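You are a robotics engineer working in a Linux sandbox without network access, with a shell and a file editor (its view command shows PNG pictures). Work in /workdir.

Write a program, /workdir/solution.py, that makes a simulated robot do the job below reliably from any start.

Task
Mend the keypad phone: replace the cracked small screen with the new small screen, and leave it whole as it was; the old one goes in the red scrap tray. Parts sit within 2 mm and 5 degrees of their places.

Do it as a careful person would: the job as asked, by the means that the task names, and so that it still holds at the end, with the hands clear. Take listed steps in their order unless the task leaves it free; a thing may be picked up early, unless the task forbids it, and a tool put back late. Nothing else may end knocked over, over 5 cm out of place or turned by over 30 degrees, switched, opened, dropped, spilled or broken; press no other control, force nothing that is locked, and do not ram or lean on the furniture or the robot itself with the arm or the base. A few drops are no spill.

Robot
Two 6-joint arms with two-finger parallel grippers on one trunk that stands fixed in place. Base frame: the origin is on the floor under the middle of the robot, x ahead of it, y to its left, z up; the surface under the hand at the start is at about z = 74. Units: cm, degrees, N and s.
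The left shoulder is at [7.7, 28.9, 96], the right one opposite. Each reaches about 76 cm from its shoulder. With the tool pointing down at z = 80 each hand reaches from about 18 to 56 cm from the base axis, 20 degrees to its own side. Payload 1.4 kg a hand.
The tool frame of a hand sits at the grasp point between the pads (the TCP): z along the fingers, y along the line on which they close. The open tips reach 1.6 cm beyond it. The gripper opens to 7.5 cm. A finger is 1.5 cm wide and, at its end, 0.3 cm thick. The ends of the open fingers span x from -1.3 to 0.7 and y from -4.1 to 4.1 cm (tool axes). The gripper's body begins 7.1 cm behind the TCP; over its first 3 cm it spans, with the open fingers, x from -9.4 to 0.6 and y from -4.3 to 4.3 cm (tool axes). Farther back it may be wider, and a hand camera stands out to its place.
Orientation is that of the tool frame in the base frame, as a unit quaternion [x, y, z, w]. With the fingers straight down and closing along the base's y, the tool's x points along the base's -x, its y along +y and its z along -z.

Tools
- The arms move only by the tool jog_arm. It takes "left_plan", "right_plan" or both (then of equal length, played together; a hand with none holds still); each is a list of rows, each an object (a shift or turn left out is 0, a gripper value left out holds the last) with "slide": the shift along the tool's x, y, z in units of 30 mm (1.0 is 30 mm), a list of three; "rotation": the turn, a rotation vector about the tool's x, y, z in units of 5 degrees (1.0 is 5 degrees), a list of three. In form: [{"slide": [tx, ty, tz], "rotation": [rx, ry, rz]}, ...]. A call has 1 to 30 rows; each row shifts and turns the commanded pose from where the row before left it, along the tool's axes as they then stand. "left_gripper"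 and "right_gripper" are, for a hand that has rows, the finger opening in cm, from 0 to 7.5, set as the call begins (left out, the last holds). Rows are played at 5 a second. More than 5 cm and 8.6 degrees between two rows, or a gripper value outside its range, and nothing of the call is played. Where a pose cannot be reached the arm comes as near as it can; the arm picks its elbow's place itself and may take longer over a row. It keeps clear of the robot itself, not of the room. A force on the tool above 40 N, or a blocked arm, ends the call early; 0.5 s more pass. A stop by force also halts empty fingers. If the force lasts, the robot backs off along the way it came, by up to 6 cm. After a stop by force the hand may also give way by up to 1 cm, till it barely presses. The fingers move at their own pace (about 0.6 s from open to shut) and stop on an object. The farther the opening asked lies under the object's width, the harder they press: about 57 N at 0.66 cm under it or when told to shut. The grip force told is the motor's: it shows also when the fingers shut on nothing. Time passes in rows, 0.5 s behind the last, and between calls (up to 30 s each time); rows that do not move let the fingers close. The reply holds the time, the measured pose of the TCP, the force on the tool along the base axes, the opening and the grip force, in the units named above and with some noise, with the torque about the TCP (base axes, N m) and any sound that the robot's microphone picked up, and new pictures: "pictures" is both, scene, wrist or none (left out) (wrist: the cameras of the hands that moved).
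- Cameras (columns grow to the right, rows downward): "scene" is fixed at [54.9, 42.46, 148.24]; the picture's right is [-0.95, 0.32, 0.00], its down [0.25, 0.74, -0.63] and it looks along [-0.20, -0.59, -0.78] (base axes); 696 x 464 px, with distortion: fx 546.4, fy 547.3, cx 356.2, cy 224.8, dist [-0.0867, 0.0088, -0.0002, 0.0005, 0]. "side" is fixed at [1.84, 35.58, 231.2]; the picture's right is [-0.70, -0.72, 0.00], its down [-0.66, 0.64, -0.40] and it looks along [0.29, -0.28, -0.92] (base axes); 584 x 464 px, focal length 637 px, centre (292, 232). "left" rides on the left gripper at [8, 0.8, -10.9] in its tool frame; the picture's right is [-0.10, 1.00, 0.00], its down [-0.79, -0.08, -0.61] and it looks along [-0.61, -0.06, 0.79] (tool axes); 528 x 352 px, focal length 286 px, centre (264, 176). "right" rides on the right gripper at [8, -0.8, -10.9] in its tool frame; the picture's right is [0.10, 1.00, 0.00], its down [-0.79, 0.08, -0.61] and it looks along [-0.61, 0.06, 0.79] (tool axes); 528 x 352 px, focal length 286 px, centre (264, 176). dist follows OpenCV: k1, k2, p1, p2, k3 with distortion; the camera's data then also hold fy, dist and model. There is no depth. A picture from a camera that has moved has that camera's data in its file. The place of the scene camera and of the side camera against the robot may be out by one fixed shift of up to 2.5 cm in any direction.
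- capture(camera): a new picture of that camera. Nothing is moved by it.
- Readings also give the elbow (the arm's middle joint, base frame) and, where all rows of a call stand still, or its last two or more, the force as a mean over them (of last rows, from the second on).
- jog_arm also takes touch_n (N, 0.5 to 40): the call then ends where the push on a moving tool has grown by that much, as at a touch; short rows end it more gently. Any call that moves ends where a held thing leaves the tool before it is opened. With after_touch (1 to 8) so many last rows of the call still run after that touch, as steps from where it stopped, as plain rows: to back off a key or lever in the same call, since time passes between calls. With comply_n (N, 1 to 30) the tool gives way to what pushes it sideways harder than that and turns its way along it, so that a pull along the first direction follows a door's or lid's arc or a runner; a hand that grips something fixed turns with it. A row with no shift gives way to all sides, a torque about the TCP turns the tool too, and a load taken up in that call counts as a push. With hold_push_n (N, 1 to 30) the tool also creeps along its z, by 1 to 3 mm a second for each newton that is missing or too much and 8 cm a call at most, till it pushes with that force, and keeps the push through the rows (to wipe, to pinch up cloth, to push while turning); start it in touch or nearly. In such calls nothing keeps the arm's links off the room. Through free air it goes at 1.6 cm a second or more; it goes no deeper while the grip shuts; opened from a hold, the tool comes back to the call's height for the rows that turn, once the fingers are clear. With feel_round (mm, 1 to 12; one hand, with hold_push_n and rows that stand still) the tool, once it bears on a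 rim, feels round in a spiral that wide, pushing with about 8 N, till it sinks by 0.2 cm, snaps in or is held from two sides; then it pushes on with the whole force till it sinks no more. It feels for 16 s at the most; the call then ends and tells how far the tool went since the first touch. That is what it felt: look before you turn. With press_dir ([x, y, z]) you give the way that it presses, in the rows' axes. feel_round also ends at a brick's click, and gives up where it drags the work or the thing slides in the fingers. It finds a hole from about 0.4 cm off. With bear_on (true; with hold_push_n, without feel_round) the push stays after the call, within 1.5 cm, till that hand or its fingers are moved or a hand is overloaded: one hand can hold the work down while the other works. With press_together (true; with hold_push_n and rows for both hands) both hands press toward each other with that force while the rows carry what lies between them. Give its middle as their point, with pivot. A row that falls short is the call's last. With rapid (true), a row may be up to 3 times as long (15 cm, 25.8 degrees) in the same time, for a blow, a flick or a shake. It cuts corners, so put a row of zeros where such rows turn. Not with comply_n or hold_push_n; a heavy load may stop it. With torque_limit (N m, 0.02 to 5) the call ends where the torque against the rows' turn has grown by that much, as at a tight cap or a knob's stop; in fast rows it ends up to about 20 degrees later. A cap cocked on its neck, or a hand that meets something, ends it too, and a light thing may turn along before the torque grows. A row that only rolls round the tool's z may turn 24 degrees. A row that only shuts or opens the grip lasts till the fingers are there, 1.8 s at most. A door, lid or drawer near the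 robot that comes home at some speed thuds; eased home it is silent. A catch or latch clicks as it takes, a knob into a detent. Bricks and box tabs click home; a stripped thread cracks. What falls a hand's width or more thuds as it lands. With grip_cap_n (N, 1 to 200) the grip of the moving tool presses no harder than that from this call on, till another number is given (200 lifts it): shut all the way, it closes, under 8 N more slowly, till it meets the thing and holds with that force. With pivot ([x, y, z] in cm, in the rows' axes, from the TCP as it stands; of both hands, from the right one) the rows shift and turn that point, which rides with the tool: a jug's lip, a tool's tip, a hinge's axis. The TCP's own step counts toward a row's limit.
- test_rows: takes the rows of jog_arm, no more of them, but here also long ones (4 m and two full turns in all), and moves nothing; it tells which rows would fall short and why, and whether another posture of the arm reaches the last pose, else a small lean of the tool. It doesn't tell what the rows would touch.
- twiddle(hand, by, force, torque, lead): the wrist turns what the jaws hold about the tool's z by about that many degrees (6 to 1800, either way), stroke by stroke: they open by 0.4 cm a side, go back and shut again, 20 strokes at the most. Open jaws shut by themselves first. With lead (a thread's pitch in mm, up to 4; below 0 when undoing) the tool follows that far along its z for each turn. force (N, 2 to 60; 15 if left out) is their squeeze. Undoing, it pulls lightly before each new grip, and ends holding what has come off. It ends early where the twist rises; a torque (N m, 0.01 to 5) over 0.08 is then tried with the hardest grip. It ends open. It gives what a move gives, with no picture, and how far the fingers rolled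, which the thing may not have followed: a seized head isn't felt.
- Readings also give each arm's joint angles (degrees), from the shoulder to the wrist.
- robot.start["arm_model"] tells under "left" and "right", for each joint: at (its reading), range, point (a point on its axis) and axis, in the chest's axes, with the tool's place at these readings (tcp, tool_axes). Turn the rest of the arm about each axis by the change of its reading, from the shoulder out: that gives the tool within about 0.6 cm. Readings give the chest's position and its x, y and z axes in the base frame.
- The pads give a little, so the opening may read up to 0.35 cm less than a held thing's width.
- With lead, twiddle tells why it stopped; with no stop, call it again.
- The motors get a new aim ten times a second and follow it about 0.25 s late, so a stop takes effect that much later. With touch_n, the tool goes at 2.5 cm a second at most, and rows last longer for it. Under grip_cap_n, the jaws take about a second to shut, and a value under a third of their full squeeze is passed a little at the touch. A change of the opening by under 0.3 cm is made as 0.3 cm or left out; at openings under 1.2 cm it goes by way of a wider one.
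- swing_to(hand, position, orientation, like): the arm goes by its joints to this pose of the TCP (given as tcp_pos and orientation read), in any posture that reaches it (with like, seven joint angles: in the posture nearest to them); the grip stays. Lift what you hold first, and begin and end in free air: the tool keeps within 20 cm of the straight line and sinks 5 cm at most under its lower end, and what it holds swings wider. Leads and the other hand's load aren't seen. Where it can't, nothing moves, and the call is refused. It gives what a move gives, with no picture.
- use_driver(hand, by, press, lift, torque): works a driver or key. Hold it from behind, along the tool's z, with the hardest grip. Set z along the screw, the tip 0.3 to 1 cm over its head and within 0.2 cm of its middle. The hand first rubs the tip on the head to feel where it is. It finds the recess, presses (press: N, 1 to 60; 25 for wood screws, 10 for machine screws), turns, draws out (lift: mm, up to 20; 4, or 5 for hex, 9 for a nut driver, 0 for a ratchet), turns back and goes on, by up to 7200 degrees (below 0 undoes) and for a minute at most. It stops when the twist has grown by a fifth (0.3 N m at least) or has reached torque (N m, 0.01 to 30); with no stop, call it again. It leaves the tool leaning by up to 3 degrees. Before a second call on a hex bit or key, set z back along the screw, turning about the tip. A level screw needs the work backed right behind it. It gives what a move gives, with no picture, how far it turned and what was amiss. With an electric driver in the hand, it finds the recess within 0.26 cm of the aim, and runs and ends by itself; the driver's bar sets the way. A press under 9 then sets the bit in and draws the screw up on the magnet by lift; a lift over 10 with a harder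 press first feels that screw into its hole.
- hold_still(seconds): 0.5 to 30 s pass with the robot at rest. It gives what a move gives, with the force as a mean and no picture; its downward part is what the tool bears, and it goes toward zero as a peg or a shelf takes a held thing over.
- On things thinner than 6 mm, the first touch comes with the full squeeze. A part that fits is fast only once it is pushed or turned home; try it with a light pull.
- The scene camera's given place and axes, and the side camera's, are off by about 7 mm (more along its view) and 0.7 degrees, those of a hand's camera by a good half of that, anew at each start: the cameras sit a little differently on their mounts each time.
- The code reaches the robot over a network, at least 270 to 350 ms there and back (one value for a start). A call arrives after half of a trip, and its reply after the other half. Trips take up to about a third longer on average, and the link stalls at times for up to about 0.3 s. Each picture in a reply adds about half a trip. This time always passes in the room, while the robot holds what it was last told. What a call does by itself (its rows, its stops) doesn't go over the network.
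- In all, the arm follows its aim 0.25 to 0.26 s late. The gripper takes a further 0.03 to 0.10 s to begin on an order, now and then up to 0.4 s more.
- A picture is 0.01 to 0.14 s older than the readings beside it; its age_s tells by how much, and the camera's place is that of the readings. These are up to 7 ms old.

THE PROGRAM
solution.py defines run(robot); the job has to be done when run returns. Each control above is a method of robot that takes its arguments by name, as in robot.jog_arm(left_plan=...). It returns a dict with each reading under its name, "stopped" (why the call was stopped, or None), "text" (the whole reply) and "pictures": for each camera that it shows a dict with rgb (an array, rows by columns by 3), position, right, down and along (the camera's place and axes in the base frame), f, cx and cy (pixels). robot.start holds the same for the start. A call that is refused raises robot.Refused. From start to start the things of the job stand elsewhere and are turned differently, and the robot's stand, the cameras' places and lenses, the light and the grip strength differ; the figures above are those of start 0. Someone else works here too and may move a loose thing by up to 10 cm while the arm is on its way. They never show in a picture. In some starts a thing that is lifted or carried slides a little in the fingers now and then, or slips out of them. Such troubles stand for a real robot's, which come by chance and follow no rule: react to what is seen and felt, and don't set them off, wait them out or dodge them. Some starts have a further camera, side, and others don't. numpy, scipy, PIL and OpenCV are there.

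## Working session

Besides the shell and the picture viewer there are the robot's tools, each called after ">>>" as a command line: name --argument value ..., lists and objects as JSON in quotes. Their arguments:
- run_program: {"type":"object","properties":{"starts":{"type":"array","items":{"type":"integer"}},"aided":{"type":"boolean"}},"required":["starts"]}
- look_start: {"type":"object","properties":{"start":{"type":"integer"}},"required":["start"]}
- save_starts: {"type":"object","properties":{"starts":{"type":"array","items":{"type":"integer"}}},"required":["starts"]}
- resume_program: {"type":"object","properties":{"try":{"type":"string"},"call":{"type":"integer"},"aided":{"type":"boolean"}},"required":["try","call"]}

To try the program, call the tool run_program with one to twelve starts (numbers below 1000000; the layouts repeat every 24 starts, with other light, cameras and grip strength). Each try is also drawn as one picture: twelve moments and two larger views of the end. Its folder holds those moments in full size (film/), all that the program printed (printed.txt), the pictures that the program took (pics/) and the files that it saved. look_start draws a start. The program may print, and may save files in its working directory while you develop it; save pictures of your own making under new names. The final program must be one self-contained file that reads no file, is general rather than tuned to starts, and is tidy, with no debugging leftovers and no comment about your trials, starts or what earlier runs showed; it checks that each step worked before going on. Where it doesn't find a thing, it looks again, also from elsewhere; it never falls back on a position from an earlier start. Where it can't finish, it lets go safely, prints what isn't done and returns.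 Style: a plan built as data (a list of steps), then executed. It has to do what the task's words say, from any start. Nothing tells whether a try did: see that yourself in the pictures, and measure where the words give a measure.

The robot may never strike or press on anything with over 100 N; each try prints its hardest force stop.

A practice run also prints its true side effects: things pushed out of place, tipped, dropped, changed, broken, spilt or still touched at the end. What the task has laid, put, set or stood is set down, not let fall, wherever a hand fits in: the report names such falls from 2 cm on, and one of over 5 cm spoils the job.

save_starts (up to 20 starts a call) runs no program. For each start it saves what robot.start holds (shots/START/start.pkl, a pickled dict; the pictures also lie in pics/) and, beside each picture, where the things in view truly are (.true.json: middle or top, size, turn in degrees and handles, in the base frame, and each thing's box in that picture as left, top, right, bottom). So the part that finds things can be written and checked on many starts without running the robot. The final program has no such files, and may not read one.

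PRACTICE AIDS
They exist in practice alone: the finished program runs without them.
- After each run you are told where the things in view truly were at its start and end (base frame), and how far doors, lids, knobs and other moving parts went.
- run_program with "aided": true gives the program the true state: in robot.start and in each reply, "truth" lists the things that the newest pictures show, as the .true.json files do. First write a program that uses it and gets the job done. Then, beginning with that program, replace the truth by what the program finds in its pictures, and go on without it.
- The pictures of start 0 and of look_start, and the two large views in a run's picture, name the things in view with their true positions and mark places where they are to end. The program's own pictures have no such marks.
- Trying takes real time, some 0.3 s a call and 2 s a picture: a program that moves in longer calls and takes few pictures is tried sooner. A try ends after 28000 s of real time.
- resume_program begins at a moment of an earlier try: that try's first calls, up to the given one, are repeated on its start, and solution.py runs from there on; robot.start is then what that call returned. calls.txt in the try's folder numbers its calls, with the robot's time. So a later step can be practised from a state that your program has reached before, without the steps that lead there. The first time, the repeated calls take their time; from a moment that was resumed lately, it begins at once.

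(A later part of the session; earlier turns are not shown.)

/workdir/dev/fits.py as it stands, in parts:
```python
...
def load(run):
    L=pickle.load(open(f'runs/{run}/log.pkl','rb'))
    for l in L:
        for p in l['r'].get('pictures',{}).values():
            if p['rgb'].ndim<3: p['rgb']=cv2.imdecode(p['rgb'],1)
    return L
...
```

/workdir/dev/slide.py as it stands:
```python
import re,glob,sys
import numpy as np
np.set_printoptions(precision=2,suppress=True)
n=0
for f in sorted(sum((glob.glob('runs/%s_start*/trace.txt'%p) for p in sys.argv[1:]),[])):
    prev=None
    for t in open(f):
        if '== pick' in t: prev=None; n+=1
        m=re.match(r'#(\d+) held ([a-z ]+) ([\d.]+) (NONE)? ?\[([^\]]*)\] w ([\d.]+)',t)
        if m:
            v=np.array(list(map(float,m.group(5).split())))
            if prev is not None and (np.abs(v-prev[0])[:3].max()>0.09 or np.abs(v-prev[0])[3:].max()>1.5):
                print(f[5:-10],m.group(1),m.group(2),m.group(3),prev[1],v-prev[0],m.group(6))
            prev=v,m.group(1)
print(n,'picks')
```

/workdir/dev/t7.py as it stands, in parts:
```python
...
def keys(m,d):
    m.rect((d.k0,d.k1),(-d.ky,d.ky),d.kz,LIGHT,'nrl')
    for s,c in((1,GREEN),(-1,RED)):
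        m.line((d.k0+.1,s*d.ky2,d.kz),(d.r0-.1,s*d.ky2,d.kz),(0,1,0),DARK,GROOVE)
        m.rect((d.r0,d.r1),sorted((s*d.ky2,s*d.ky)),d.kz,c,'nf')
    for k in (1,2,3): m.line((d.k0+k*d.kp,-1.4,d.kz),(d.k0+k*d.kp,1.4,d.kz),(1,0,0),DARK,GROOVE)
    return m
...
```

>>> run_program --starts '[31,32,33,34,35,36,37,38,39,40,41,42]' --aided true

```text
start 31: the program ran to its end; ended at 312 s after 197 calls; force stops 0; side effects: none; picture: runs/023_start31/film.png
truly, at the start (base frame, cm): new small screen middle [55.1, 19.2, 75.3], turned -103.0 degrees; steel carrier middle [51.0, 4.0, 76.9], turned -90.0 degrees; keypad middle [48.4, 4.0, 77.4], turned -90.0 degrees; keypad phone body middle [51.0, 4.0, 76.3], turned -90.0 degrees; blue phone cover middle [51.0, 4.0, 77.0], turned -90.0 degrees; cracked small screen middle [53.6, 4.0, 76.8], turned -90.0 degrees; red scrap tray top [50.2, -18.0, 74.4], turned -62.0 degrees; blue parts tray middle [55.1, 19.2, 74.5], turned -103.0 degrees; phone clamp middle [51.0, 4.0, 75.2], turned -90.0 degrees; red scrap tray middle [50.2, -18.0, 74.5], turned -62.0 degrees; keypad phone leaflet middle [74.9, 9.1, 87.3], turned -90.0 degrees
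truly, at the end (base frame, cm): new small screen middle [53.6, 4.0, 76.8], turned -90.0 degrees; steel carrier middle [51.0, 4.0, 76.9], turned -90.0 degrees; keypad middle [48.4, 4.0, 77.4], turned -90.0 degrees; keypad phone body middle [51.0, 4.0, 76.3], turned -90.0 degrees; blue phone cover middle [51.0, 4.0, 77.0], turned -90.0 degrees; cracked small screen middle [50.3, -18.1, 74.6], turned -76.0 degrees; red scrap tray top [50.2, -18.0, 74.4], turned -62.0 degrees; red scrap tray middle [50.2, -18.0, 74.5], turned -62.0 degrees; blue parts tray middle [55.1, 19.2, 74.5], turned -103.0 degrees; phone clamp middle [51.0, 4.0, 75.2], turned -90.0 degrees
The phone is mended.

start 32: the program ran to its end; ended at 308 s after 194 calls; force stops 0; side effects: none; picture: runs/023_start32/film.png
truly, at the start (base frame, cm): new small screen middle [49.8, 17.9, 75.3], turned -69.0 degrees; steel carrier middle [51.0, -6.0, 76.9], turned -90.0 degrees; keypad middle [48.4, -6.0, 77.4], turned -90.0 degrees; keypad phone body middle [51.0, -6.0, 76.3], turned -90.0 degrees; blue phone cover middle [51.0, -6.0, 77.0], turned -90.0 degrees; cracked small screen middle [53.6, -6.0, 76.8], turned -90.0 degrees; red scrap tray top [52.2, -25.2, 74.4], turned -119.0 degrees; blue parts tray middle [49.8, 17.9, 74.5], turned -69.0 degrees; phone clamp middle [51.0, -6.0, 75.2], turned -90.0 degrees; red scrap tray middle [52.2, -25.2, 74.5], turned -119.0 degrees
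truly, at the end (base frame, cm): new small screen middle [53.6, -6.0, 76.8], turned -90.0 degrees; steel carrier middle [51.0, -6.0, 76.9], turned -90.0 degrees; keypad middle [48.4, -6.0, 77.4], turned -90.0 degrees; keypad phone body middle [51.0, -6.0, 76.3], turned -90.0 degrees; blue phone cover middle [51.0, -6.0, 77.0], turned -90.0 degrees; cracked small screen middle [52.3, -25.4, 74.6], turned -86.0 degrees; red scrap tray top [52.2, -25.2, 74.4], turned -119.0 degrees; red scrap tray middle [52.2, -25.2, 74.5], turned -119.0 degrees; blue parts tray middle [49.8, 17.9, 74.5], turned -69.0 degrees; phone clamp middle [51.0, -6.0, 75.2], turned -90.0 degrees
The phone is mended.

start 33: the program ran to its end; ended at 335 s after 214 calls; force stops 0; side effects: none; picture: runs/023_start33/film.png
truly, at the start (base frame, cm): new small screen middle [49.4, 22.6, 75.3], turned -69.0 degrees; steel carrier middle [51.0, 4.0, 76.9], turned -90.0 degrees; keypad middle [48.4, 4.0, 77.4], turned -90.0 degrees; keypad phone body middle [51.0, 4.0, 76.3], turned -90.0 degrees; blue phone cover middle [51.0, 4.0, 77.0], turned -90.0 degrees; cracked small screen middle [53.6, 4.0, 76.8], turned -90.0 degrees; red scrap tray top [44.8, -17.0, 74.4], turned -57.0 degrees; blue parts tray middle [49.4, 22.6, 74.5], turned -69.0 degrees; phone clamp middle [51.0, 4.0, 75.2], turned -90.0 degrees; red scrap tray middle [44.8, -17.0, 74.5], turned -57.0 degrees
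truly, at the end (base frame, cm): new small screen middle [53.6, 4.0, 76.8], turned -90.0 degrees; steel carrier middle [51.0, 4.0, 76.9], turned -90.0 degrees; keypad middle [48.4, 4.0, 77.4], turned -90.0 degrees; keypad phone body middle [51.0, 4.0, 76.3], turned -90.0 degrees; blue phone cover middle [51.0, 4.0, 77.0], turned -90.0 degrees; cracked small screen middle [45.7, -17.0, 74.6], turned -71.0 degrees; red scrap tray top [44.8, -17.0, 74.4], turned -57.0 degrees; red scrap tray middle [44.8, -17.0, 74.5], turned -57.0 degrees; blue parts tray middle [49.4, 22.6, 74.5], turned -69.0 degrees; phone clamp middle [51.0, 4.0, 75.2], turned -90.0 degrees
The phone is mended.

start 34: the program ran to its end; ended at 323 s after 209 calls; force stops 0; side effects: none; picture: runs/023_start34/film.png
truly, at the start (base frame, cm): new small screen middle [53.6, 24.8, 75.3], turned -110.0 degrees; steel carrier middle [51.0, 9.0, 76.9], turned -90.0 degrees; keypad middle [48.4, 9.0, 77.4], turned -90.0 degrees; keypad phone body middle [51.0, 9.0, 76.3], turned -90.0 degrees; blue phone cover middle [51.0, 9.0, 77.0], turned -90.0 degrees; cracked small screen middle [53.6, 9.0, 76.8], turned -90.0 degrees; red scrap tray top [52.7, -14.4, 74.4], turned -61.0 degrees; phone clamp middle [51.0, 9.0, 75.2], turned -90.0 degrees; blue parts tray middle [53.6, 24.8, 74.5], turned -110.0 degrees; red scrap tray middle [52.7, -14.4, 74.5], turned -61.0 degrees
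truly, at the end (base frame, cm): new small screen middle [53.6, 9.0, 76.8], turned -90.0 degrees; steel carrier middle [51.0, 9.0, 76.9], turned -90.0 degrees; keypad middle [48.4, 9.0, 77.4], turned -90.0 degrees; keypad phone body middle [51.0, 9.0, 76.3], turned -90.0 degrees; blue phone cover middle [51.0, 9.0, 77.0], turned -90.0 degrees; cracked small screen middle [52.7, -14.5, 74.6], turned -72.0 degrees; red scrap tray top [52.7, -14.4, 74.4], turned -61.0 degrees; blue parts tray middle [53.6, 24.8, 74.5], turned -110.0 degrees; red scrap tray middle [52.7, -14.4, 74.5], turned -61.0 degrees; phone clamp middle [51.0, 9.0, 75.2], turned -90.0 degrees
The phone is mended.

start 35: the program ran to its end; ended at 309 s after 195 calls; force stops 0; side effects: none; picture: runs/023_start35/film.png
truly, at the start (base frame, cm): new small screen middle [56.6, 14.2, 75.3], turned -106.0 degrees; steel carrier middle [51.0, -6.0, 76.9], turned -90.0 degrees; keypad middle [48.4, -6.0, 77.4], turned -90.0 degrees; keypad phone body middle [51.0, -6.0, 76.3], turned -90.0 degrees; blue phone cover middle [51.0, -6.0, 77.0], turned -90.0 degrees; cracked small screen middle [53.6, -6.0, 76.8], turned -90.0 degrees; red scrap tray top [45.7, -20.4, 74.4], turned -83.0 degrees; red scrap tray middle [45.7, -20.4, 74.5], turned -83.0 degrees; phone clamp middle [51.0, -6.0, 75.2], turned -90.0 degrees; blue parts tray middle [56.6, 14.2, 74.5], turned -106.0 degrees
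truly, at the end (base frame, cm): new small screen middle [53.6, -6.0, 76.8], turned -90.0 degrees; steel carrier middle [51.0, -6.0, 76.9], turned -90.0 degrees; keypad middle [48.4, -6.0, 77.4], turned -90.0 degrees; keypad phone body middle [51.0, -6.0, 76.3], turned -90.0 degrees; blue phone cover middle [51.0, -6.0, 77.0], turned -90.0 degrees; cracked small screen middle [45.8, -20.5, 74.6], turned -76.0 degrees; red scrap tray top [45.7, -20.4, 74.4], turned -83.0 degrees; red scrap tray middle [45.7, -20.4, 74.5], turned -83.0 degrees; phone clamp middle [51.0, -6.0, 75.2], turned -90.0 degrees; blue parts tray middle [56.6, 14.2, 74.5], turned -106.0 degrees
The phone is mended.

start 36: the program ran to its end; ended at 278 s after 175 calls; force stops 0; side effects: none; picture: runs/023_start36/film.png
truly, at the start (base frame, cm): new small screen middle [49.9, 27.5, 75.3], turned -94.0 degrees; steel carrier middle [51.0, 14.0, 76.9], turned -90.0 degrees; keypad middle [48.4, 14.0, 77.4], turned -90.0 degrees; keypad phone body middle [51.0, 14.0, 76.3], turned -90.0 degrees; blue phone cover middle [51.0, 14.0, 77.0], turned -90.0 degrees; cracked small screen middle [53.6, 14.0, 76.8], turned -90.0 degrees; red scrap tray top [45.8, -1.9, 74.4], turned -120.0 degrees; red scrap tray middle [45.8, -1.9, 74.5], turned -120.0 degrees; blue parts tray middle [49.9, 27.5, 74.5], turned -94.0 degrees; phone clamp middle [51.0, 14.0, 75.2], turned -90.0 degrees
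truly, at the end (base frame, cm): new small screen middle [53.6, 14.0, 76.8], turned -90.0 degrees; steel carrier middle [51.0, 14.0, 76.9], turned -90.0 degrees; keypad middle [48.4, 14.0, 77.4], turned -90.0 degrees; keypad phone body middle [51.0, 14.0, 76.3], turned -90.0 degrees; blue phone cover middle [51.0, 14.0, 77.0], turned -90.0 degrees; cracked small screen middle [45.8, -2.0, 74.6], turned -131.0 degrees; red scrap tray top [45.8, -1.9, 74.4], turned -120.0 degrees; blue parts tray middle [49.9, 27.5, 74.5], turned -94.0 degrees; phone clamp middle [51.0, 14.0, 75.2], turned -90.0 degrees; red scrap tray middle [45.8, -1.9, 74.5], turned -120.0 degrees
The phone is mended.

start 37: the program ran to its end; ended at 325 s after 213 calls; force stops 0; side effects: none; picture: runs/023_start37/film.png
truly, at the start (base frame, cm): new small screen middle [51.3, 19.2, 75.3], turned -65.0 degrees; steel carrier middle [51.0, -6.0, 76.9], turned -90.0 degrees; keypad middle [48.4, -6.0, 77.4], turned -90.0 degrees; keypad phone body middle [51.0, -6.0, 76.3], turned -90.0 degrees; blue phone cover middle [51.0, -6.0, 77.0], turned -90.0 degrees; cracked small screen middle [53.6, -6.0, 76.8], turned -90.0 degrees; red scrap tray top [49.8, -26.9, 74.4], turned -109.0 degrees; blue parts tray middle [51.3, 19.2, 74.5], turned -65.0 degrees; phone clamp middle [51.0, -6.0, 75.2], turned -90.0 degrees; red scrap tray middle [49.8, -26.9, 74.5], turned -109.0 degrees
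truly, at the end (base frame, cm): new small screen middle [53.6, -6.0, 76.8], turned -90.0 degrees; steel carrier middle [51.0, -6.0, 76.9], turned -90.0 degrees; keypad middle [48.4, -6.0, 77.4], turned -90.0 degrees; keypad phone body middle [51.0, -6.0, 76.3], turned -90.0 degrees; blue phone cover middle [51.0, -6.0, 77.0], turned -90.0 degrees; cracked small screen middle [49.8, -27.0, 74.6], turned -86.0 degrees; red scrap tray top [49.8, -26.9, 74.4], turned -109.0 degrees; red scrap tray middle [49.8, -26.9, 74.5], turned -109.0 degrees; blue parts tray middle [51.3, 19.2, 74.5], turned -65.0 degrees; phone clamp middle [51.0, -6.0, 75.2], turned -90.0 degrees
The phone is mended.

start 38: the program ran to its end; ended at 316 s after 209 calls; force stops 0; side effects: none; picture: runs/023_start38/film.png
truly, at the start (base frame, cm): new small screen middle [47.6, 28.7, 75.3], turned -79.0 degrees; keypad middle [48.4, 4.0, 77.4], turned -90.0 degrees; keypad phone body middle [51.0, 4.0, 76.3], turned -90.0 degrees; blue phone cover middle [51.0, 4.0, 77.0], turned -90.0 degrees; cracked small screen middle [53.6, 4.0, 76.8], turned -90.0 degrees; red scrap tray top [52.4, -13.2, 74.4], turned -82.0 degrees; blue parts tray middle [47.6, 28.7, 74.5], turned -79.0 degrees; red scrap tray middle [52.4, -13.2, 74.5], turned -82.0 degrees; phone clamp middle [51.0, 4.0, 75.2], turned -90.0 degrees; keypad phone leaflet middle [74.0, 0.3, 87.3], turned -92.0 degrees
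truly, at the end (base frame, cm): new small screen middle [53.6, 4.0, 76.8], turned -90.0 degrees; steel carrier middle [51.0, 4.0, 76.9], turned -90.0 degrees; keypad middle [48.4, 4.0, 77.4], turned -90.0 degrees; keypad phone body middle [51.0, 4.0, 76.3], turned -90.0 degrees; blue phone cover middle [51.0, 4.0, 77.0], turned -90.0 degrees; cracked small screen middle [52.6, -13.2, 74.6], turned -73.0 degrees; red scrap tray top [52.4, -13.2, 74.4], turned -82.0 degrees; blue parts tray middle [47.6, 28.7, 74.5], turned -79.0 degrees; red scrap tray middle [52.4, -13.2, 74.5], turned -82.0 degrees; phone clamp middle [51.0, 4.0, 75.2], turned -90.0 degrees
The phone is mended.

start 39: the program ran to its end; ended at 333 s after 211 calls; force stops 0; side effects: none; picture: runs/023_start39/film.png
truly, at the start (base frame, cm): new small screen middle [50.4, 33.0, 75.3], turned -94.0 degrees; steel carrier middle [56.0, 14.0, 76.9], turned -90.0 degrees; keypad middle [53.4, 14.0, 77.4], turned -90.0 degrees; keypad phone body middle [56.0, 14.0, 76.3], turned -90.0 degrees; blue phone cover middle [56.0, 14.0, 77.0], turned -90.0 degrees; cracked small screen middle [58.6, 14.0, 76.8], turned -90.0 degrees; red scrap tray top [51.2, -8.2, 74.4], turned -73.0 degrees; blue parts tray middle [50.4, 33.0, 74.5], turned -94.0 degrees; red scrap tray middle [51.2, -8.2, 74.5], turned -73.0 degrees; phone clamp middle [56.0, 14.0, 75.2], turned -90.0 degrees
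truly, at the end (base frame, cm): new small screen middle [58.6, 14.0, 76.8], turned -90.0 degrees; steel carrier middle [56.0, 14.0, 76.9], turned -90.0 degrees; keypad middle [53.5, 14.0, 77.4], turned -90.0 degrees; keypad phone body middle [56.0, 14.0, 76.3], turned -90.0 degrees; blue phone cover middle [56.0, 14.0, 77.0], turned -90.0 degrees; cracked small screen middle [51.3, -8.1, 74.6], turned -66.0 degrees; red scrap tray top [51.2, -8.2, 74.4], turned -73.0 degrees; blue parts tray middle [50.4, 33.0, 74.5], turned -94.0 degrees; red scrap tray middle [51.2, -8.2, 74.5], turned -73.0 degrees; phone clamp middle [56.0, 14.0, 75.2], turned -90.0 degrees
The phone is mended.

start 40: the program ran to its end; ended at 325 s after 204 calls; force stops 0; side effects: none; picture: runs/023_start40/film.png
truly, at the start (base frame, cm): new small screen middle [56.2, 22.9, 75.3], turned -76.0 degrees; steel carrier middle [51.0, 4.0, 76.9], turned -90.0 degrees; keypad middle [48.4, 4.0, 77.4], turned -90.0 degrees; keypad phone body middle [51.0, 4.0, 76.3], turned -90.0 degrees; blue phone cover middle [51.0, 4.0, 77.0], turned -90.0 degrees; cracked small screen middle [53.6, 4.0, 76.8], turned -90.0 degrees; red scrap tray top [48.7, -13.9, 74.4], turned -79.0 degrees; phone clamp middle [51.0, 4.0, 75.2], turned -90.0 degrees; red scrap tray middle [48.7, -13.9, 74.5], turned -79.0 degrees; blue parts tray middle [56.2, 22.9, 74.5], turned -76.0 degrees
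truly, at the end (base frame, cm): new small screen middle [53.6, 4.0, 76.8], turned -90.0 degrees; steel carrier middle [51.0, 4.0, 76.9], turned -90.0 degrees; keypad middle [48.4, 4.0, 77.4], turned -90.0 degrees; keypad phone body middle [51.0, 4.0, 76.3], turned -90.0 degrees; blue phone cover middle [51.0, 4.0, 77.0], turned -90.0 degrees; cracked small screen middle [48.8, -14.0, 74.6], turned -69.0 degrees; red scrap tray top [48.7, -13.9, 74.4], turned -79.0 degrees; red scrap tray middle [48.7, -13.9, 74.5], turned -79.0 degrees; blue parts tray middle [56.2, 22.9, 74.5], turned -76.0 degrees; phone clamp middle [51.0, 4.0, 75.2], turned -90.0 degrees
The phone is mended.

start 41: the program ran to its end; ended at 268 s after 175 calls; force stops 0; side effects: none; picture: runs/023_start41/film.png
truly, at the start (base frame, cm): new small screen middle [46.9, 26.3, 75.3], turned -124.0 degrees; steel carrier middle [51.0, 9.0, 76.9], turned -90.0 degrees; keypad middle [48.4, 9.0, 77.4], turned -90.0 degrees; keypad phone body middle [51.0, 9.0, 76.3], turned -90.0 degrees; blue phone cover middle [51.0, 9.0, 77.0], turned -90.0 degrees; cracked small screen middle [53.6, 9.0, 76.8], turned -90.0 degrees; red scrap tray top [46.9, -6.9, 74.4], turned -67.0 degrees; red scrap tray middle [46.9, -6.9, 74.5], turned -67.0 degrees; blue parts tray middle [46.9, 26.3, 74.5], turned -124.0 degrees; phone clamp middle [51.0, 9.0, 75.2], turned -90.0 degrees
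truly, at the end (base frame, cm): new small screen middle [53.6, 9.0, 76.8], turned -90.0 degrees; steel carrier middle [51.0, 9.0, 76.9], turned -90.0 degrees; keypad middle [48.4, 9.0, 77.4], turned -90.0 degrees; keypad phone body middle [51.0, 9.0, 76.3], turned -90.0 degrees; blue phone cover middle [51.0, 9.0, 77.0], turned -90.0 degrees; cracked small screen middle [46.9, -7.1, 74.6], turned -135.0 degrees; red scrap tray top [46.9, -6.9, 74.4], turned -67.0 degrees; blue parts tray middle [46.9, 26.3, 74.5], turned -124.0 degrees; red scrap tray middle [46.9, -6.9, 74.5], turned -67.0 degrees; phone clamp middle [51.0, 9.0, 75.2], turned -90.0 degrees
The phone is mended.

start 42: the program ran to its end; ended at 306 s after 197 calls; force stops 0; side effects: none; picture: runs/023_start42/film.png
truly, at the start (base frame, cm): new small screen middle [47.8, 19.2, 75.3], turned -91.0 degrees; steel carrier middle [51.0, -6.0, 76.9], turned -90.0 degrees; keypad middle [48.4, -6.0, 77.4], turned -90.0 degrees; keypad phone body middle [51.0, -6.0, 76.3], turned -90.0 degrees; blue phone cover middle [51.0, -6.0, 77.0], turned -90.0 degrees; cracked small screen middle [53.6, -6.0, 76.8], turned -90.0 degrees; red scrap tray top [46.3, -24.1, 74.4], turned -92.0 degrees; red scrap tray middle [46.3, -24.1, 74.5], turned -92.0 degrees; blue parts tray middle [47.8, 19.2, 74.5], turned -91.0 degrees; phone clamp middle [51.0, -6.0, 75.2], turned -90.0 degrees; keypad phone leaflet middle [75.8, -12.5, 87.3], turned -104.0 degrees
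truly, at the end (base frame, cm): new small screen middle [53.6, -6.0, 76.8], turned -90.0 degrees; steel carrier middle [51.0, -6.0, 76.9], turned -90.0 degrees; keypad middle [48.4, -6.0, 77.4], turned -90.0 degrees; keypad phone body middle [51.0, -6.0, 76.3], turned -90.0 degrees; blue phone cover middle [51.0, -6.0, 77.0], turned -90.0 degrees; cracked small screen middle [46.4, -24.3, 74.6], turned -82.0 degrees; red scrap tray top [46.3, -24.1, 74.4], turned -92.0 degrees; red scrap tray middle [46.3, -24.1, 74.5], turned -92.0 degrees; blue parts tray middle [47.8, 19.2, 74.5], turned -91.0 degrees; phone clamp middle [51.0, -6.0, 75.2], turned -90.0 degrees
fit the new screen: the new screen is not where it was
The phone is mended.
```

```bash
cd /workdir; python dev/slide.py 023; for r in runs/023_start*; do echo -n "${r#runs/023_}: snaps $(grep -c 'snap' <(grep TEXT $r/trace.txt)) minfit $(grep -o 'see [a-z ]* [01]\.[0-9]*' $r/trace.txt | awk '{print $NF}' | sort | head -2 | tr '\n' ' ') held $(grep -c NONE $r/trace.txt); "; done; echo; grep -h "heard" runs/023_start*/trace.txt | sed 's/.*TEXT//; s/\] \[.*//' | sort | uniq -c; cat dev/moved.py | head -30
```

```text
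83 picks
start31: snaps 1 minfit 0.71 0.80  held 0; start32: snaps 1 minfit 0.82 0.82  held 0; start33: snaps 1 minfit 0.46 0.72  held 0; start34: snaps 1 minfit 0.77 0.77  held 0; start35: snaps 1 minfit 0.75 0.75  held 0; start36: snaps 1 minfit 0.77 0.78  held 0; start37: snaps 1 minfit 0.68 0.68  held 0; start38: snaps 1 minfit 0.19 0.70  held 0; start39: snaps 1 minfit 0.22 0.73  held 0; start40: snaps 1 minfit 0.74 0.77  held 0; start41: snaps 1 minfit 0.20 0.67  held 0; start42: snaps 1 minfit 0.20 0.72  held 0; 
     12  ['heard: pop'
     12  ['heard: snap'
import sys,pickle
for run in sys.argv[2:]:
    L=pickle.load(open(f'runs/{run}/log.pkl','rb'))
    last={}
    for k,l in enumerate(L,1):
        for t in l['r'].get('truth',[]):
            if 'centre' in t and any(t['name'].startswith(w) for w in sys.argv[1].split(',')):
                v=(t['centre'],t['yaw']+90,t['tilt'])
                if last.get(t['name'],(None,0))[0]!=v: print(run,k,t['name'],v,'(last seen %s)'%last.get(t['name'],(0,0))[1])
                last[t['name']]=v,k
```

View /workdir/runs/023_start39/film.png

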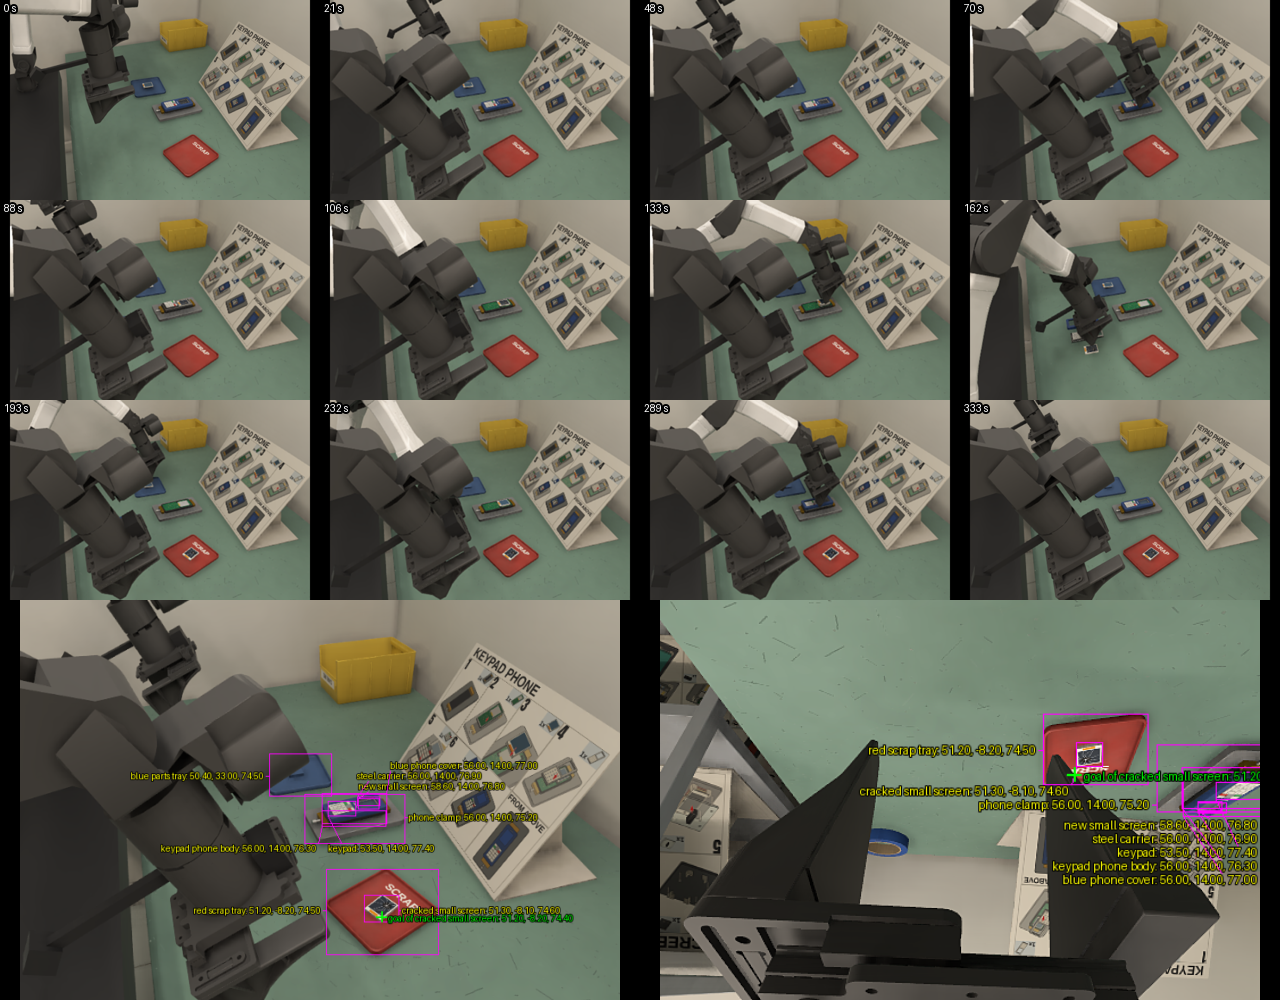

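```bash
cd /workdir && grep -B2 -A3 "see [a-z ]* 0\.[0-5]" runs/023_start*/trace.txt | cut -c15-190; grep -h "see [a-z ]* 0\.6" runs/023_start*/trace.txt | cut -c1-150
```

```text
33/trace.txt-#167 see phone 0.97  carrier [ 0.04 -0.02 -0.03 -0.03 -0.06 -0.14] F [-1.5, 1.6, 1.9] 
33/trace.txt-#170 see phone 0.99  
33/trace.txt:#170 see carrier 0.46 tip [-0.21  0.04  3.1   0.13  0.55  0.41] seat [ 0.03 -0.04 -0.05 -0.26  0.   -0.19] true [51.0, 4.0, 76.9] 0.0 0
33/trace.txt-#170 == pick left cover 
33/trace.txt-#172 see cover 1.00 tip [-0.12 -0.42  3.73 -0.3  -0.36  0.03] at [36.6  14.55 74.   -0.   -0.    0.05] true [36.0, 16.1, 74.5] 2.0 0
33/trace.txt-#174 see cover 0.99 tip [-0.01 -0.01  1.17 -0.11 -0.36 -0.02] at [36.6  14.55 74.   -0.   -0.    0.05] true [36.0, 16.1, 74.5] 2.0 0

38/trace.txt-#7 spot left new screen [45.25  6.   77.5  36.  ]
38/trace.txt-#9 spot left new screen [45.25  5.25 77.5  36.  ]
38/trace.txt:#9 see new screen 0.19 tip [  0.63   1.25   5.05  -0.12   0.26 -67.45] at [45.25  5.25 77.5   0.    0.   36.  ] true [47.6, 28.7, 75.3] 11.0 0
38/trace.txt-#11 spot left new screen [48.75 29.5  74.    6.  ]
38/trace.txt-#13 spot left new screen [49. 29. 74.  6.]
38/trace.txt-#13 see new screen 0.97 tip [ -1.14   0.66   5.85  -0.     0.15 -13.4 ] at [48.44 29.12 74.81  0.15  0.38 11.26] true [47.6, 28.7, 75.3] 11.0 0

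39/trace.txt-#7 spot left new screen [52.   13.25 75.2  18.  ]
39/trace.txt-#9 spot left new screen [50.75 13.5  76.5  36.  ]
39/trace.txt:#9 see new screen 0.22 tip [  0.58  -0.06   4.37   0.19   0.04 -55.98] at [50.75 13.5  76.5   0.    0.   36.  ] true [50.4, 33.0, 75.3] -4.0 0
39/trace.txt-#11 spot left new screen [50.5  33.75 75.2   0.  ]
39/trace.txt-#13 spot left new screen [51.75 33.   74.    0.  ]
39/trace.txt-#13 see new screen 1.00 tip [-1.33  0.71  5.5  -0.13 -0.16  5.61] at [51.07 32.95 74.85  0.02  0.69 -0.28] true [50.4, 33.0, 75.3] -4.0 0

41/trace.txt-#7 spot left new screen [46.25  8.75 76.5  36.  ]
41/trace.txt-#9 spot left new screen [45.   8.5 77.5 36. ]
41/trace.txt:#9 see new screen 0.20 tip [  1.34   0.07   4.01   0.08  -0.23 -63.41] at [45.   8.5 77.5  0.   0.  36. ] true [46.9, 26.3, 75.3] -34.0 0
41/trace.txt-#11 spot left new screen [ 48.25  26.5   74.   -30.  ]
41/trace.txt-#13 spot left new screen [ 48.25  25.5   74.   -30.  ]
41/trace.txt-#13 see new screen 0.77 tip [-1.31  0.51  5.52 -1.59 -1.3  27.02] at [ 47.43  25.56  75.03   1.41   1.79 -30.83] true [46.9, 26.3, 75.3] -34.0 0

42/trace.txt-#100 see new screen 1.00 tip [-1.15 -1.55  6.54 -0.66  0.78 45.97] at [36.44  3.76 74.23  0.62  0.04  3.05] true [36.4, 2.7, 74.3] 1.0 0
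42/trace.txt-#100 see new screen 1.00 tip [-1.12 -1.57  6.48 -0.23  0.64 46.05] at [36.4   3.67 74.21  0.    0.    3.03] true [36.4, 2.7, 74.3] 1.0 0
42/trace.txt:#102 see new screen 0.20 tip [-0.03  0.1   3.55  0.17  0.06  0.12] at [36.4   3.67 74.21  0.    0.    3.03] true [41.9, 4.7, 74.2] 0.0 0
42/trace.txt-#102 !!TROUBLE the new screen is not where it was
42/trace.txt-#102 == find new screen right
42/trace.txt-#104 spot right new screen [43.25  6.25 74.    0.  ]
#56 see carrier 0.68 tip [-0.01  0.03  3.46  0.04 -0.32 -0.11] at [36.11 -5.59 74.04  0.    0.01  0.3 ] true [35.8, -6.8, 74.4] -2.0 0
#140 see carrier 0.68 tip [ 0.14  0.23  3.73  0.06 -0.44  0.08] at [36.1  -5.57 74.04  0.01  0.02  0.41] true [35.8, -6.8, 74.4] -2.0 0
#146 see carrier 0.69 tip [ 0.04  0.03  0.04  0.22 -0.06 -0.03] at [36.11 -5.58 74.05  0.02  0.03  0.42] true [35.8, -6.8, 74.4] -2.0 0
#114 see carrier 0.67 tip [-0.51  0.5   3.55  0.11 -0.02 -0.06] at [36.84  6.31 74.04 -0.01  0.02 -0.18] true [35.8, 7.2, 74.4] -2.0 0
```

```bash
cd /workdir && python - <<'E'
import pickle,glob
S=[pickle.load(open(f,'rb')) for f in sorted(glob.glob('shots/*/start.pkl'))]
print(len(S),list(S[0].keys()))
print(S[0]['text'][:600])
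import numpy as np
c=np.array([s['chest position'] for s in S]);print(c.min(0),c.max(0))
for side in('left','right'):
    p=np.array([s[side+'_tcp_pos'] for s in S]);print(p.min(0),p.max(0))
print({tuple(sorted(s['pictures'])) for s in S})
E
awk '{ if (length($0) > 120) n++ } END { print n, "lines over 120" }' final.py; awk '{ if (length($0) > 130) print FNR": "length($0) }' final.py | tr '\n' ' '; python -m pyflakes final.py 2>&1 | head
```

```text
24 ['stopped', 'text', 'clock', 'left_tcp_pos', 'left_orientation', 'left_force', 'left_torque', 'left_width', 'left_grasp_force', 'left_joint angles', 'left_elbow', 'right_tcp_pos', 'right_orientation', 'right_force', 'right_torque', 'right_width', 'right_grasp_force', 'right_joint angles', 'right_elbow', 'chest position', 'chest axes', 'pictures', 'arm_model']
clock: 0.0
left_tcp_pos: [31.4, 11.59, 99.23]
left_orientation: [0.001, 1.0, 0.001, 0.001]
left_force: [0.2, 0.1, -0.2]
left_torque: [0.03, 0.0, -0.01]
left_width: 7.49
left_grasp_force: 0.0
left_joint angles: [31.8, 17.3, 0.0, 81.7, 80.9, 90.2, 31.7]
left_elbow: [14.4, 24.8, 121.19]
right_tcp_pos: [32.58, -22.35, 98.74]
right_orientation: [-0.002, 1.0, 0.003, 0.002]
right_force: [-0.1, 1.5, 0.8]
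right_torque: [-0.01, 0.01, -0.01]
right_width: 7.49
right_grasp_force: 0.0
right_joint angles: [13.8, 10.1, 0.0, 91.9, 77.8, 89.8, 13.6]
right_elbow: [12.39, -28.4, 122.0]
chest position: [0.01, -0.0
[-2.000e-02 -1.000e-02  9.598e+01] [2.000e-02 2.000e-02 9.602e+01]
[25.33  8.67 95.84] [ 37.2   27.17 102.51]
[ 25.96 -24.66  96.02] [ 36.63  -2.37 102.48]
{('left', 'right', 'scene', 'side')}
24 lines over 120
124: 132 222: 133 407: 133 420: 133 477: 138 632: 134 761: 133 789: 150 
python3.13: No module named pyflakes
```

```bash
cd /workdir && awk '{ if (length($0) > 120) print FILENAME":"FNR": "$0 }' src/*.py
```

```text
src/b_vision.py:27:         property(lambda self, columns=columns: self.rows[:, columns]) for columns in np.s_[0:3, 3:6, 6:9, 9:12, 12, 13, 14, 15, 16])
src/b_vision.py:47:             self.patches += [(*look, z + at[2], np.add(rects, np.reshape(at[:2], (2, 1)))) for *look, z, rects in other.patches]
src/b_vision.py:54:         ends = {"n": ((x0 + b, y0 + c), (x0 + b, y1 - c), (-1, 0, 0)), "f": ((x1 - b, y0 + c), (x1 - b, y1 - c), (1, 0, 0)),
src/b_vision.py:55:                 "r": ((x0 + c, y0 + b), (x1 - c, y0 + b), (0, -1, 0)), "l": ((x0 + c, y1 - b), (x1 - c, y1 - b), (0, 1, 0))}
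src/b_vision.py:125:             maps.append(cv2.dilate(like, np.ones((3, 3))) if np.ptp(rects, axis=2).min() < 0.58 else like)  # leeway for thin patches
src/b_vision.py:145:         i = np.flatnonzero(used & (seen[:, 2] > 3) & (px > 4).all(1) & (px < np.array(self.masked.shape[::-1]) - 5).all(1))
src/b_vision.py:210:         slope = np.dstack([cv2.Sobel(smooth, -1, 1, 0), cv2.Sobel(smooth, -1, 0, 1)]) / 8 * (self.masked == 0)[..., None]
src/b_vision.py:221:                 score = sum(np.clip(-slope[y:y + 2 * shift + 1:2, x:x + 2 * shift + 1:2] @ np.outer(n, cue).ravel() / 4, -0.3, 1)
src/b_vision.py:222:                             for (x, y), n, cue in zip(px[some].round().astype(int), across[some], model.cue[i[some]])) / len(some)
src/c_hand.py:35:         T, _, share = view.refine(model, T, stated, spread(0.5, 0.5, 0.5, 0.15, 0.15, 0.15), reaches=(10, 8, 6, 4, 3, 2, 2))
src/c_hand.py:65:         return q if 20 < q[2] < 165 and (q > self.chain.limits[:, 0] + 2).all() and (q < self.chain.limits[:, 1] - 2).all() else None
src/c_hand.py:78:         return next((T for back in (0, 3, 6, 9, -3, -6) if self.ease(T := above @ flat(4.1 - 0.9 * height - back, 0, 0)) > 40), None)
src/c_hand.py:135:             corners = (np.array(FINGER + [(-3.0, 0.1, -7.0), (0.5, 4.5, -7.0), (0.5, 3.2, -5.2)]) + [0, self.width / 2, 0]) * [1, side, 1]
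src/d_models.py:60:     model.rect((0, 5.27), span(2.045), 0.57, LIGHT - GREEN, "frl", kind=TOP).rect((-5.05, -0.15), span(1.98), 0.73, DARK, "rl")
src/d_models.py:62:     return model.patch(STEEL, 0.57, *both_sides((0.2, 5.1), 1.5, 2.0)).patch(BLACK, 0.7, *both_sides((-5, -0.3), 1.7, 2.0))
src/d_models.py:68:     for frame in both_sides(span(5.2), 1.7, 2.3), (((-5.5, -4.8), span(2)), ((-0.4, 0.8), span(2)), ((4.6, 5.5), span(2))):
src/e_job.py:59:         screen = dict(seat=flat(2.6, 0, 2.5), grip=flat(-0.4, 0, 0.24), leeway=0.13, width=3.1, squeeze=35, entry=0.15, clearance=1.0)
src/e_job.py:60:         carrier = dict(seat=up(2.5), grip=flat(-0.8, 0, 0.37), leeway=0.06, width=4.0, squeeze=200, entry=0.25, clearance=1.3)
src/e_job.py:61:         cover = dict(seat=up(2.45), grip=flat(-0.4, 0, 0.4), leeway=0.2, width=4.7, squeeze=45, entry=0.4, clearance=1.8)
src/e_job.py:114:         fits = [view.refine(part.model, expected, expected, spread(0.06, 0.04, 0.06, 0.2, 0.6, 0.2), reaches=(4, 3, 2, 2))]
src/e_job.py:126:         hits = (view.search(hand.camera(), thing.model, TABLE + level, thing.may_lie_at(BENCH)) for level in thing.levels)
src/e_job.py:188:             if all(hand.ease(flat(x - 1, y, TABLE) @ part.grip, flat(x + 1, y, TABLE) @ part.grip) > AT_EASE + 10 for hand in hands):
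src/e_job.py:216:             if count % 2 and miss[2] > (0.3 if count == 1 else part.leeway):  # a finger stands on a neighbour: ease that away, and come down narrower
src/e_job.py:288:         ways = [(helper, part.grip @ pose(R=turn("y", lean))) for lean in (0, 20, -15) for helper in self.hands_from(hand)]
```

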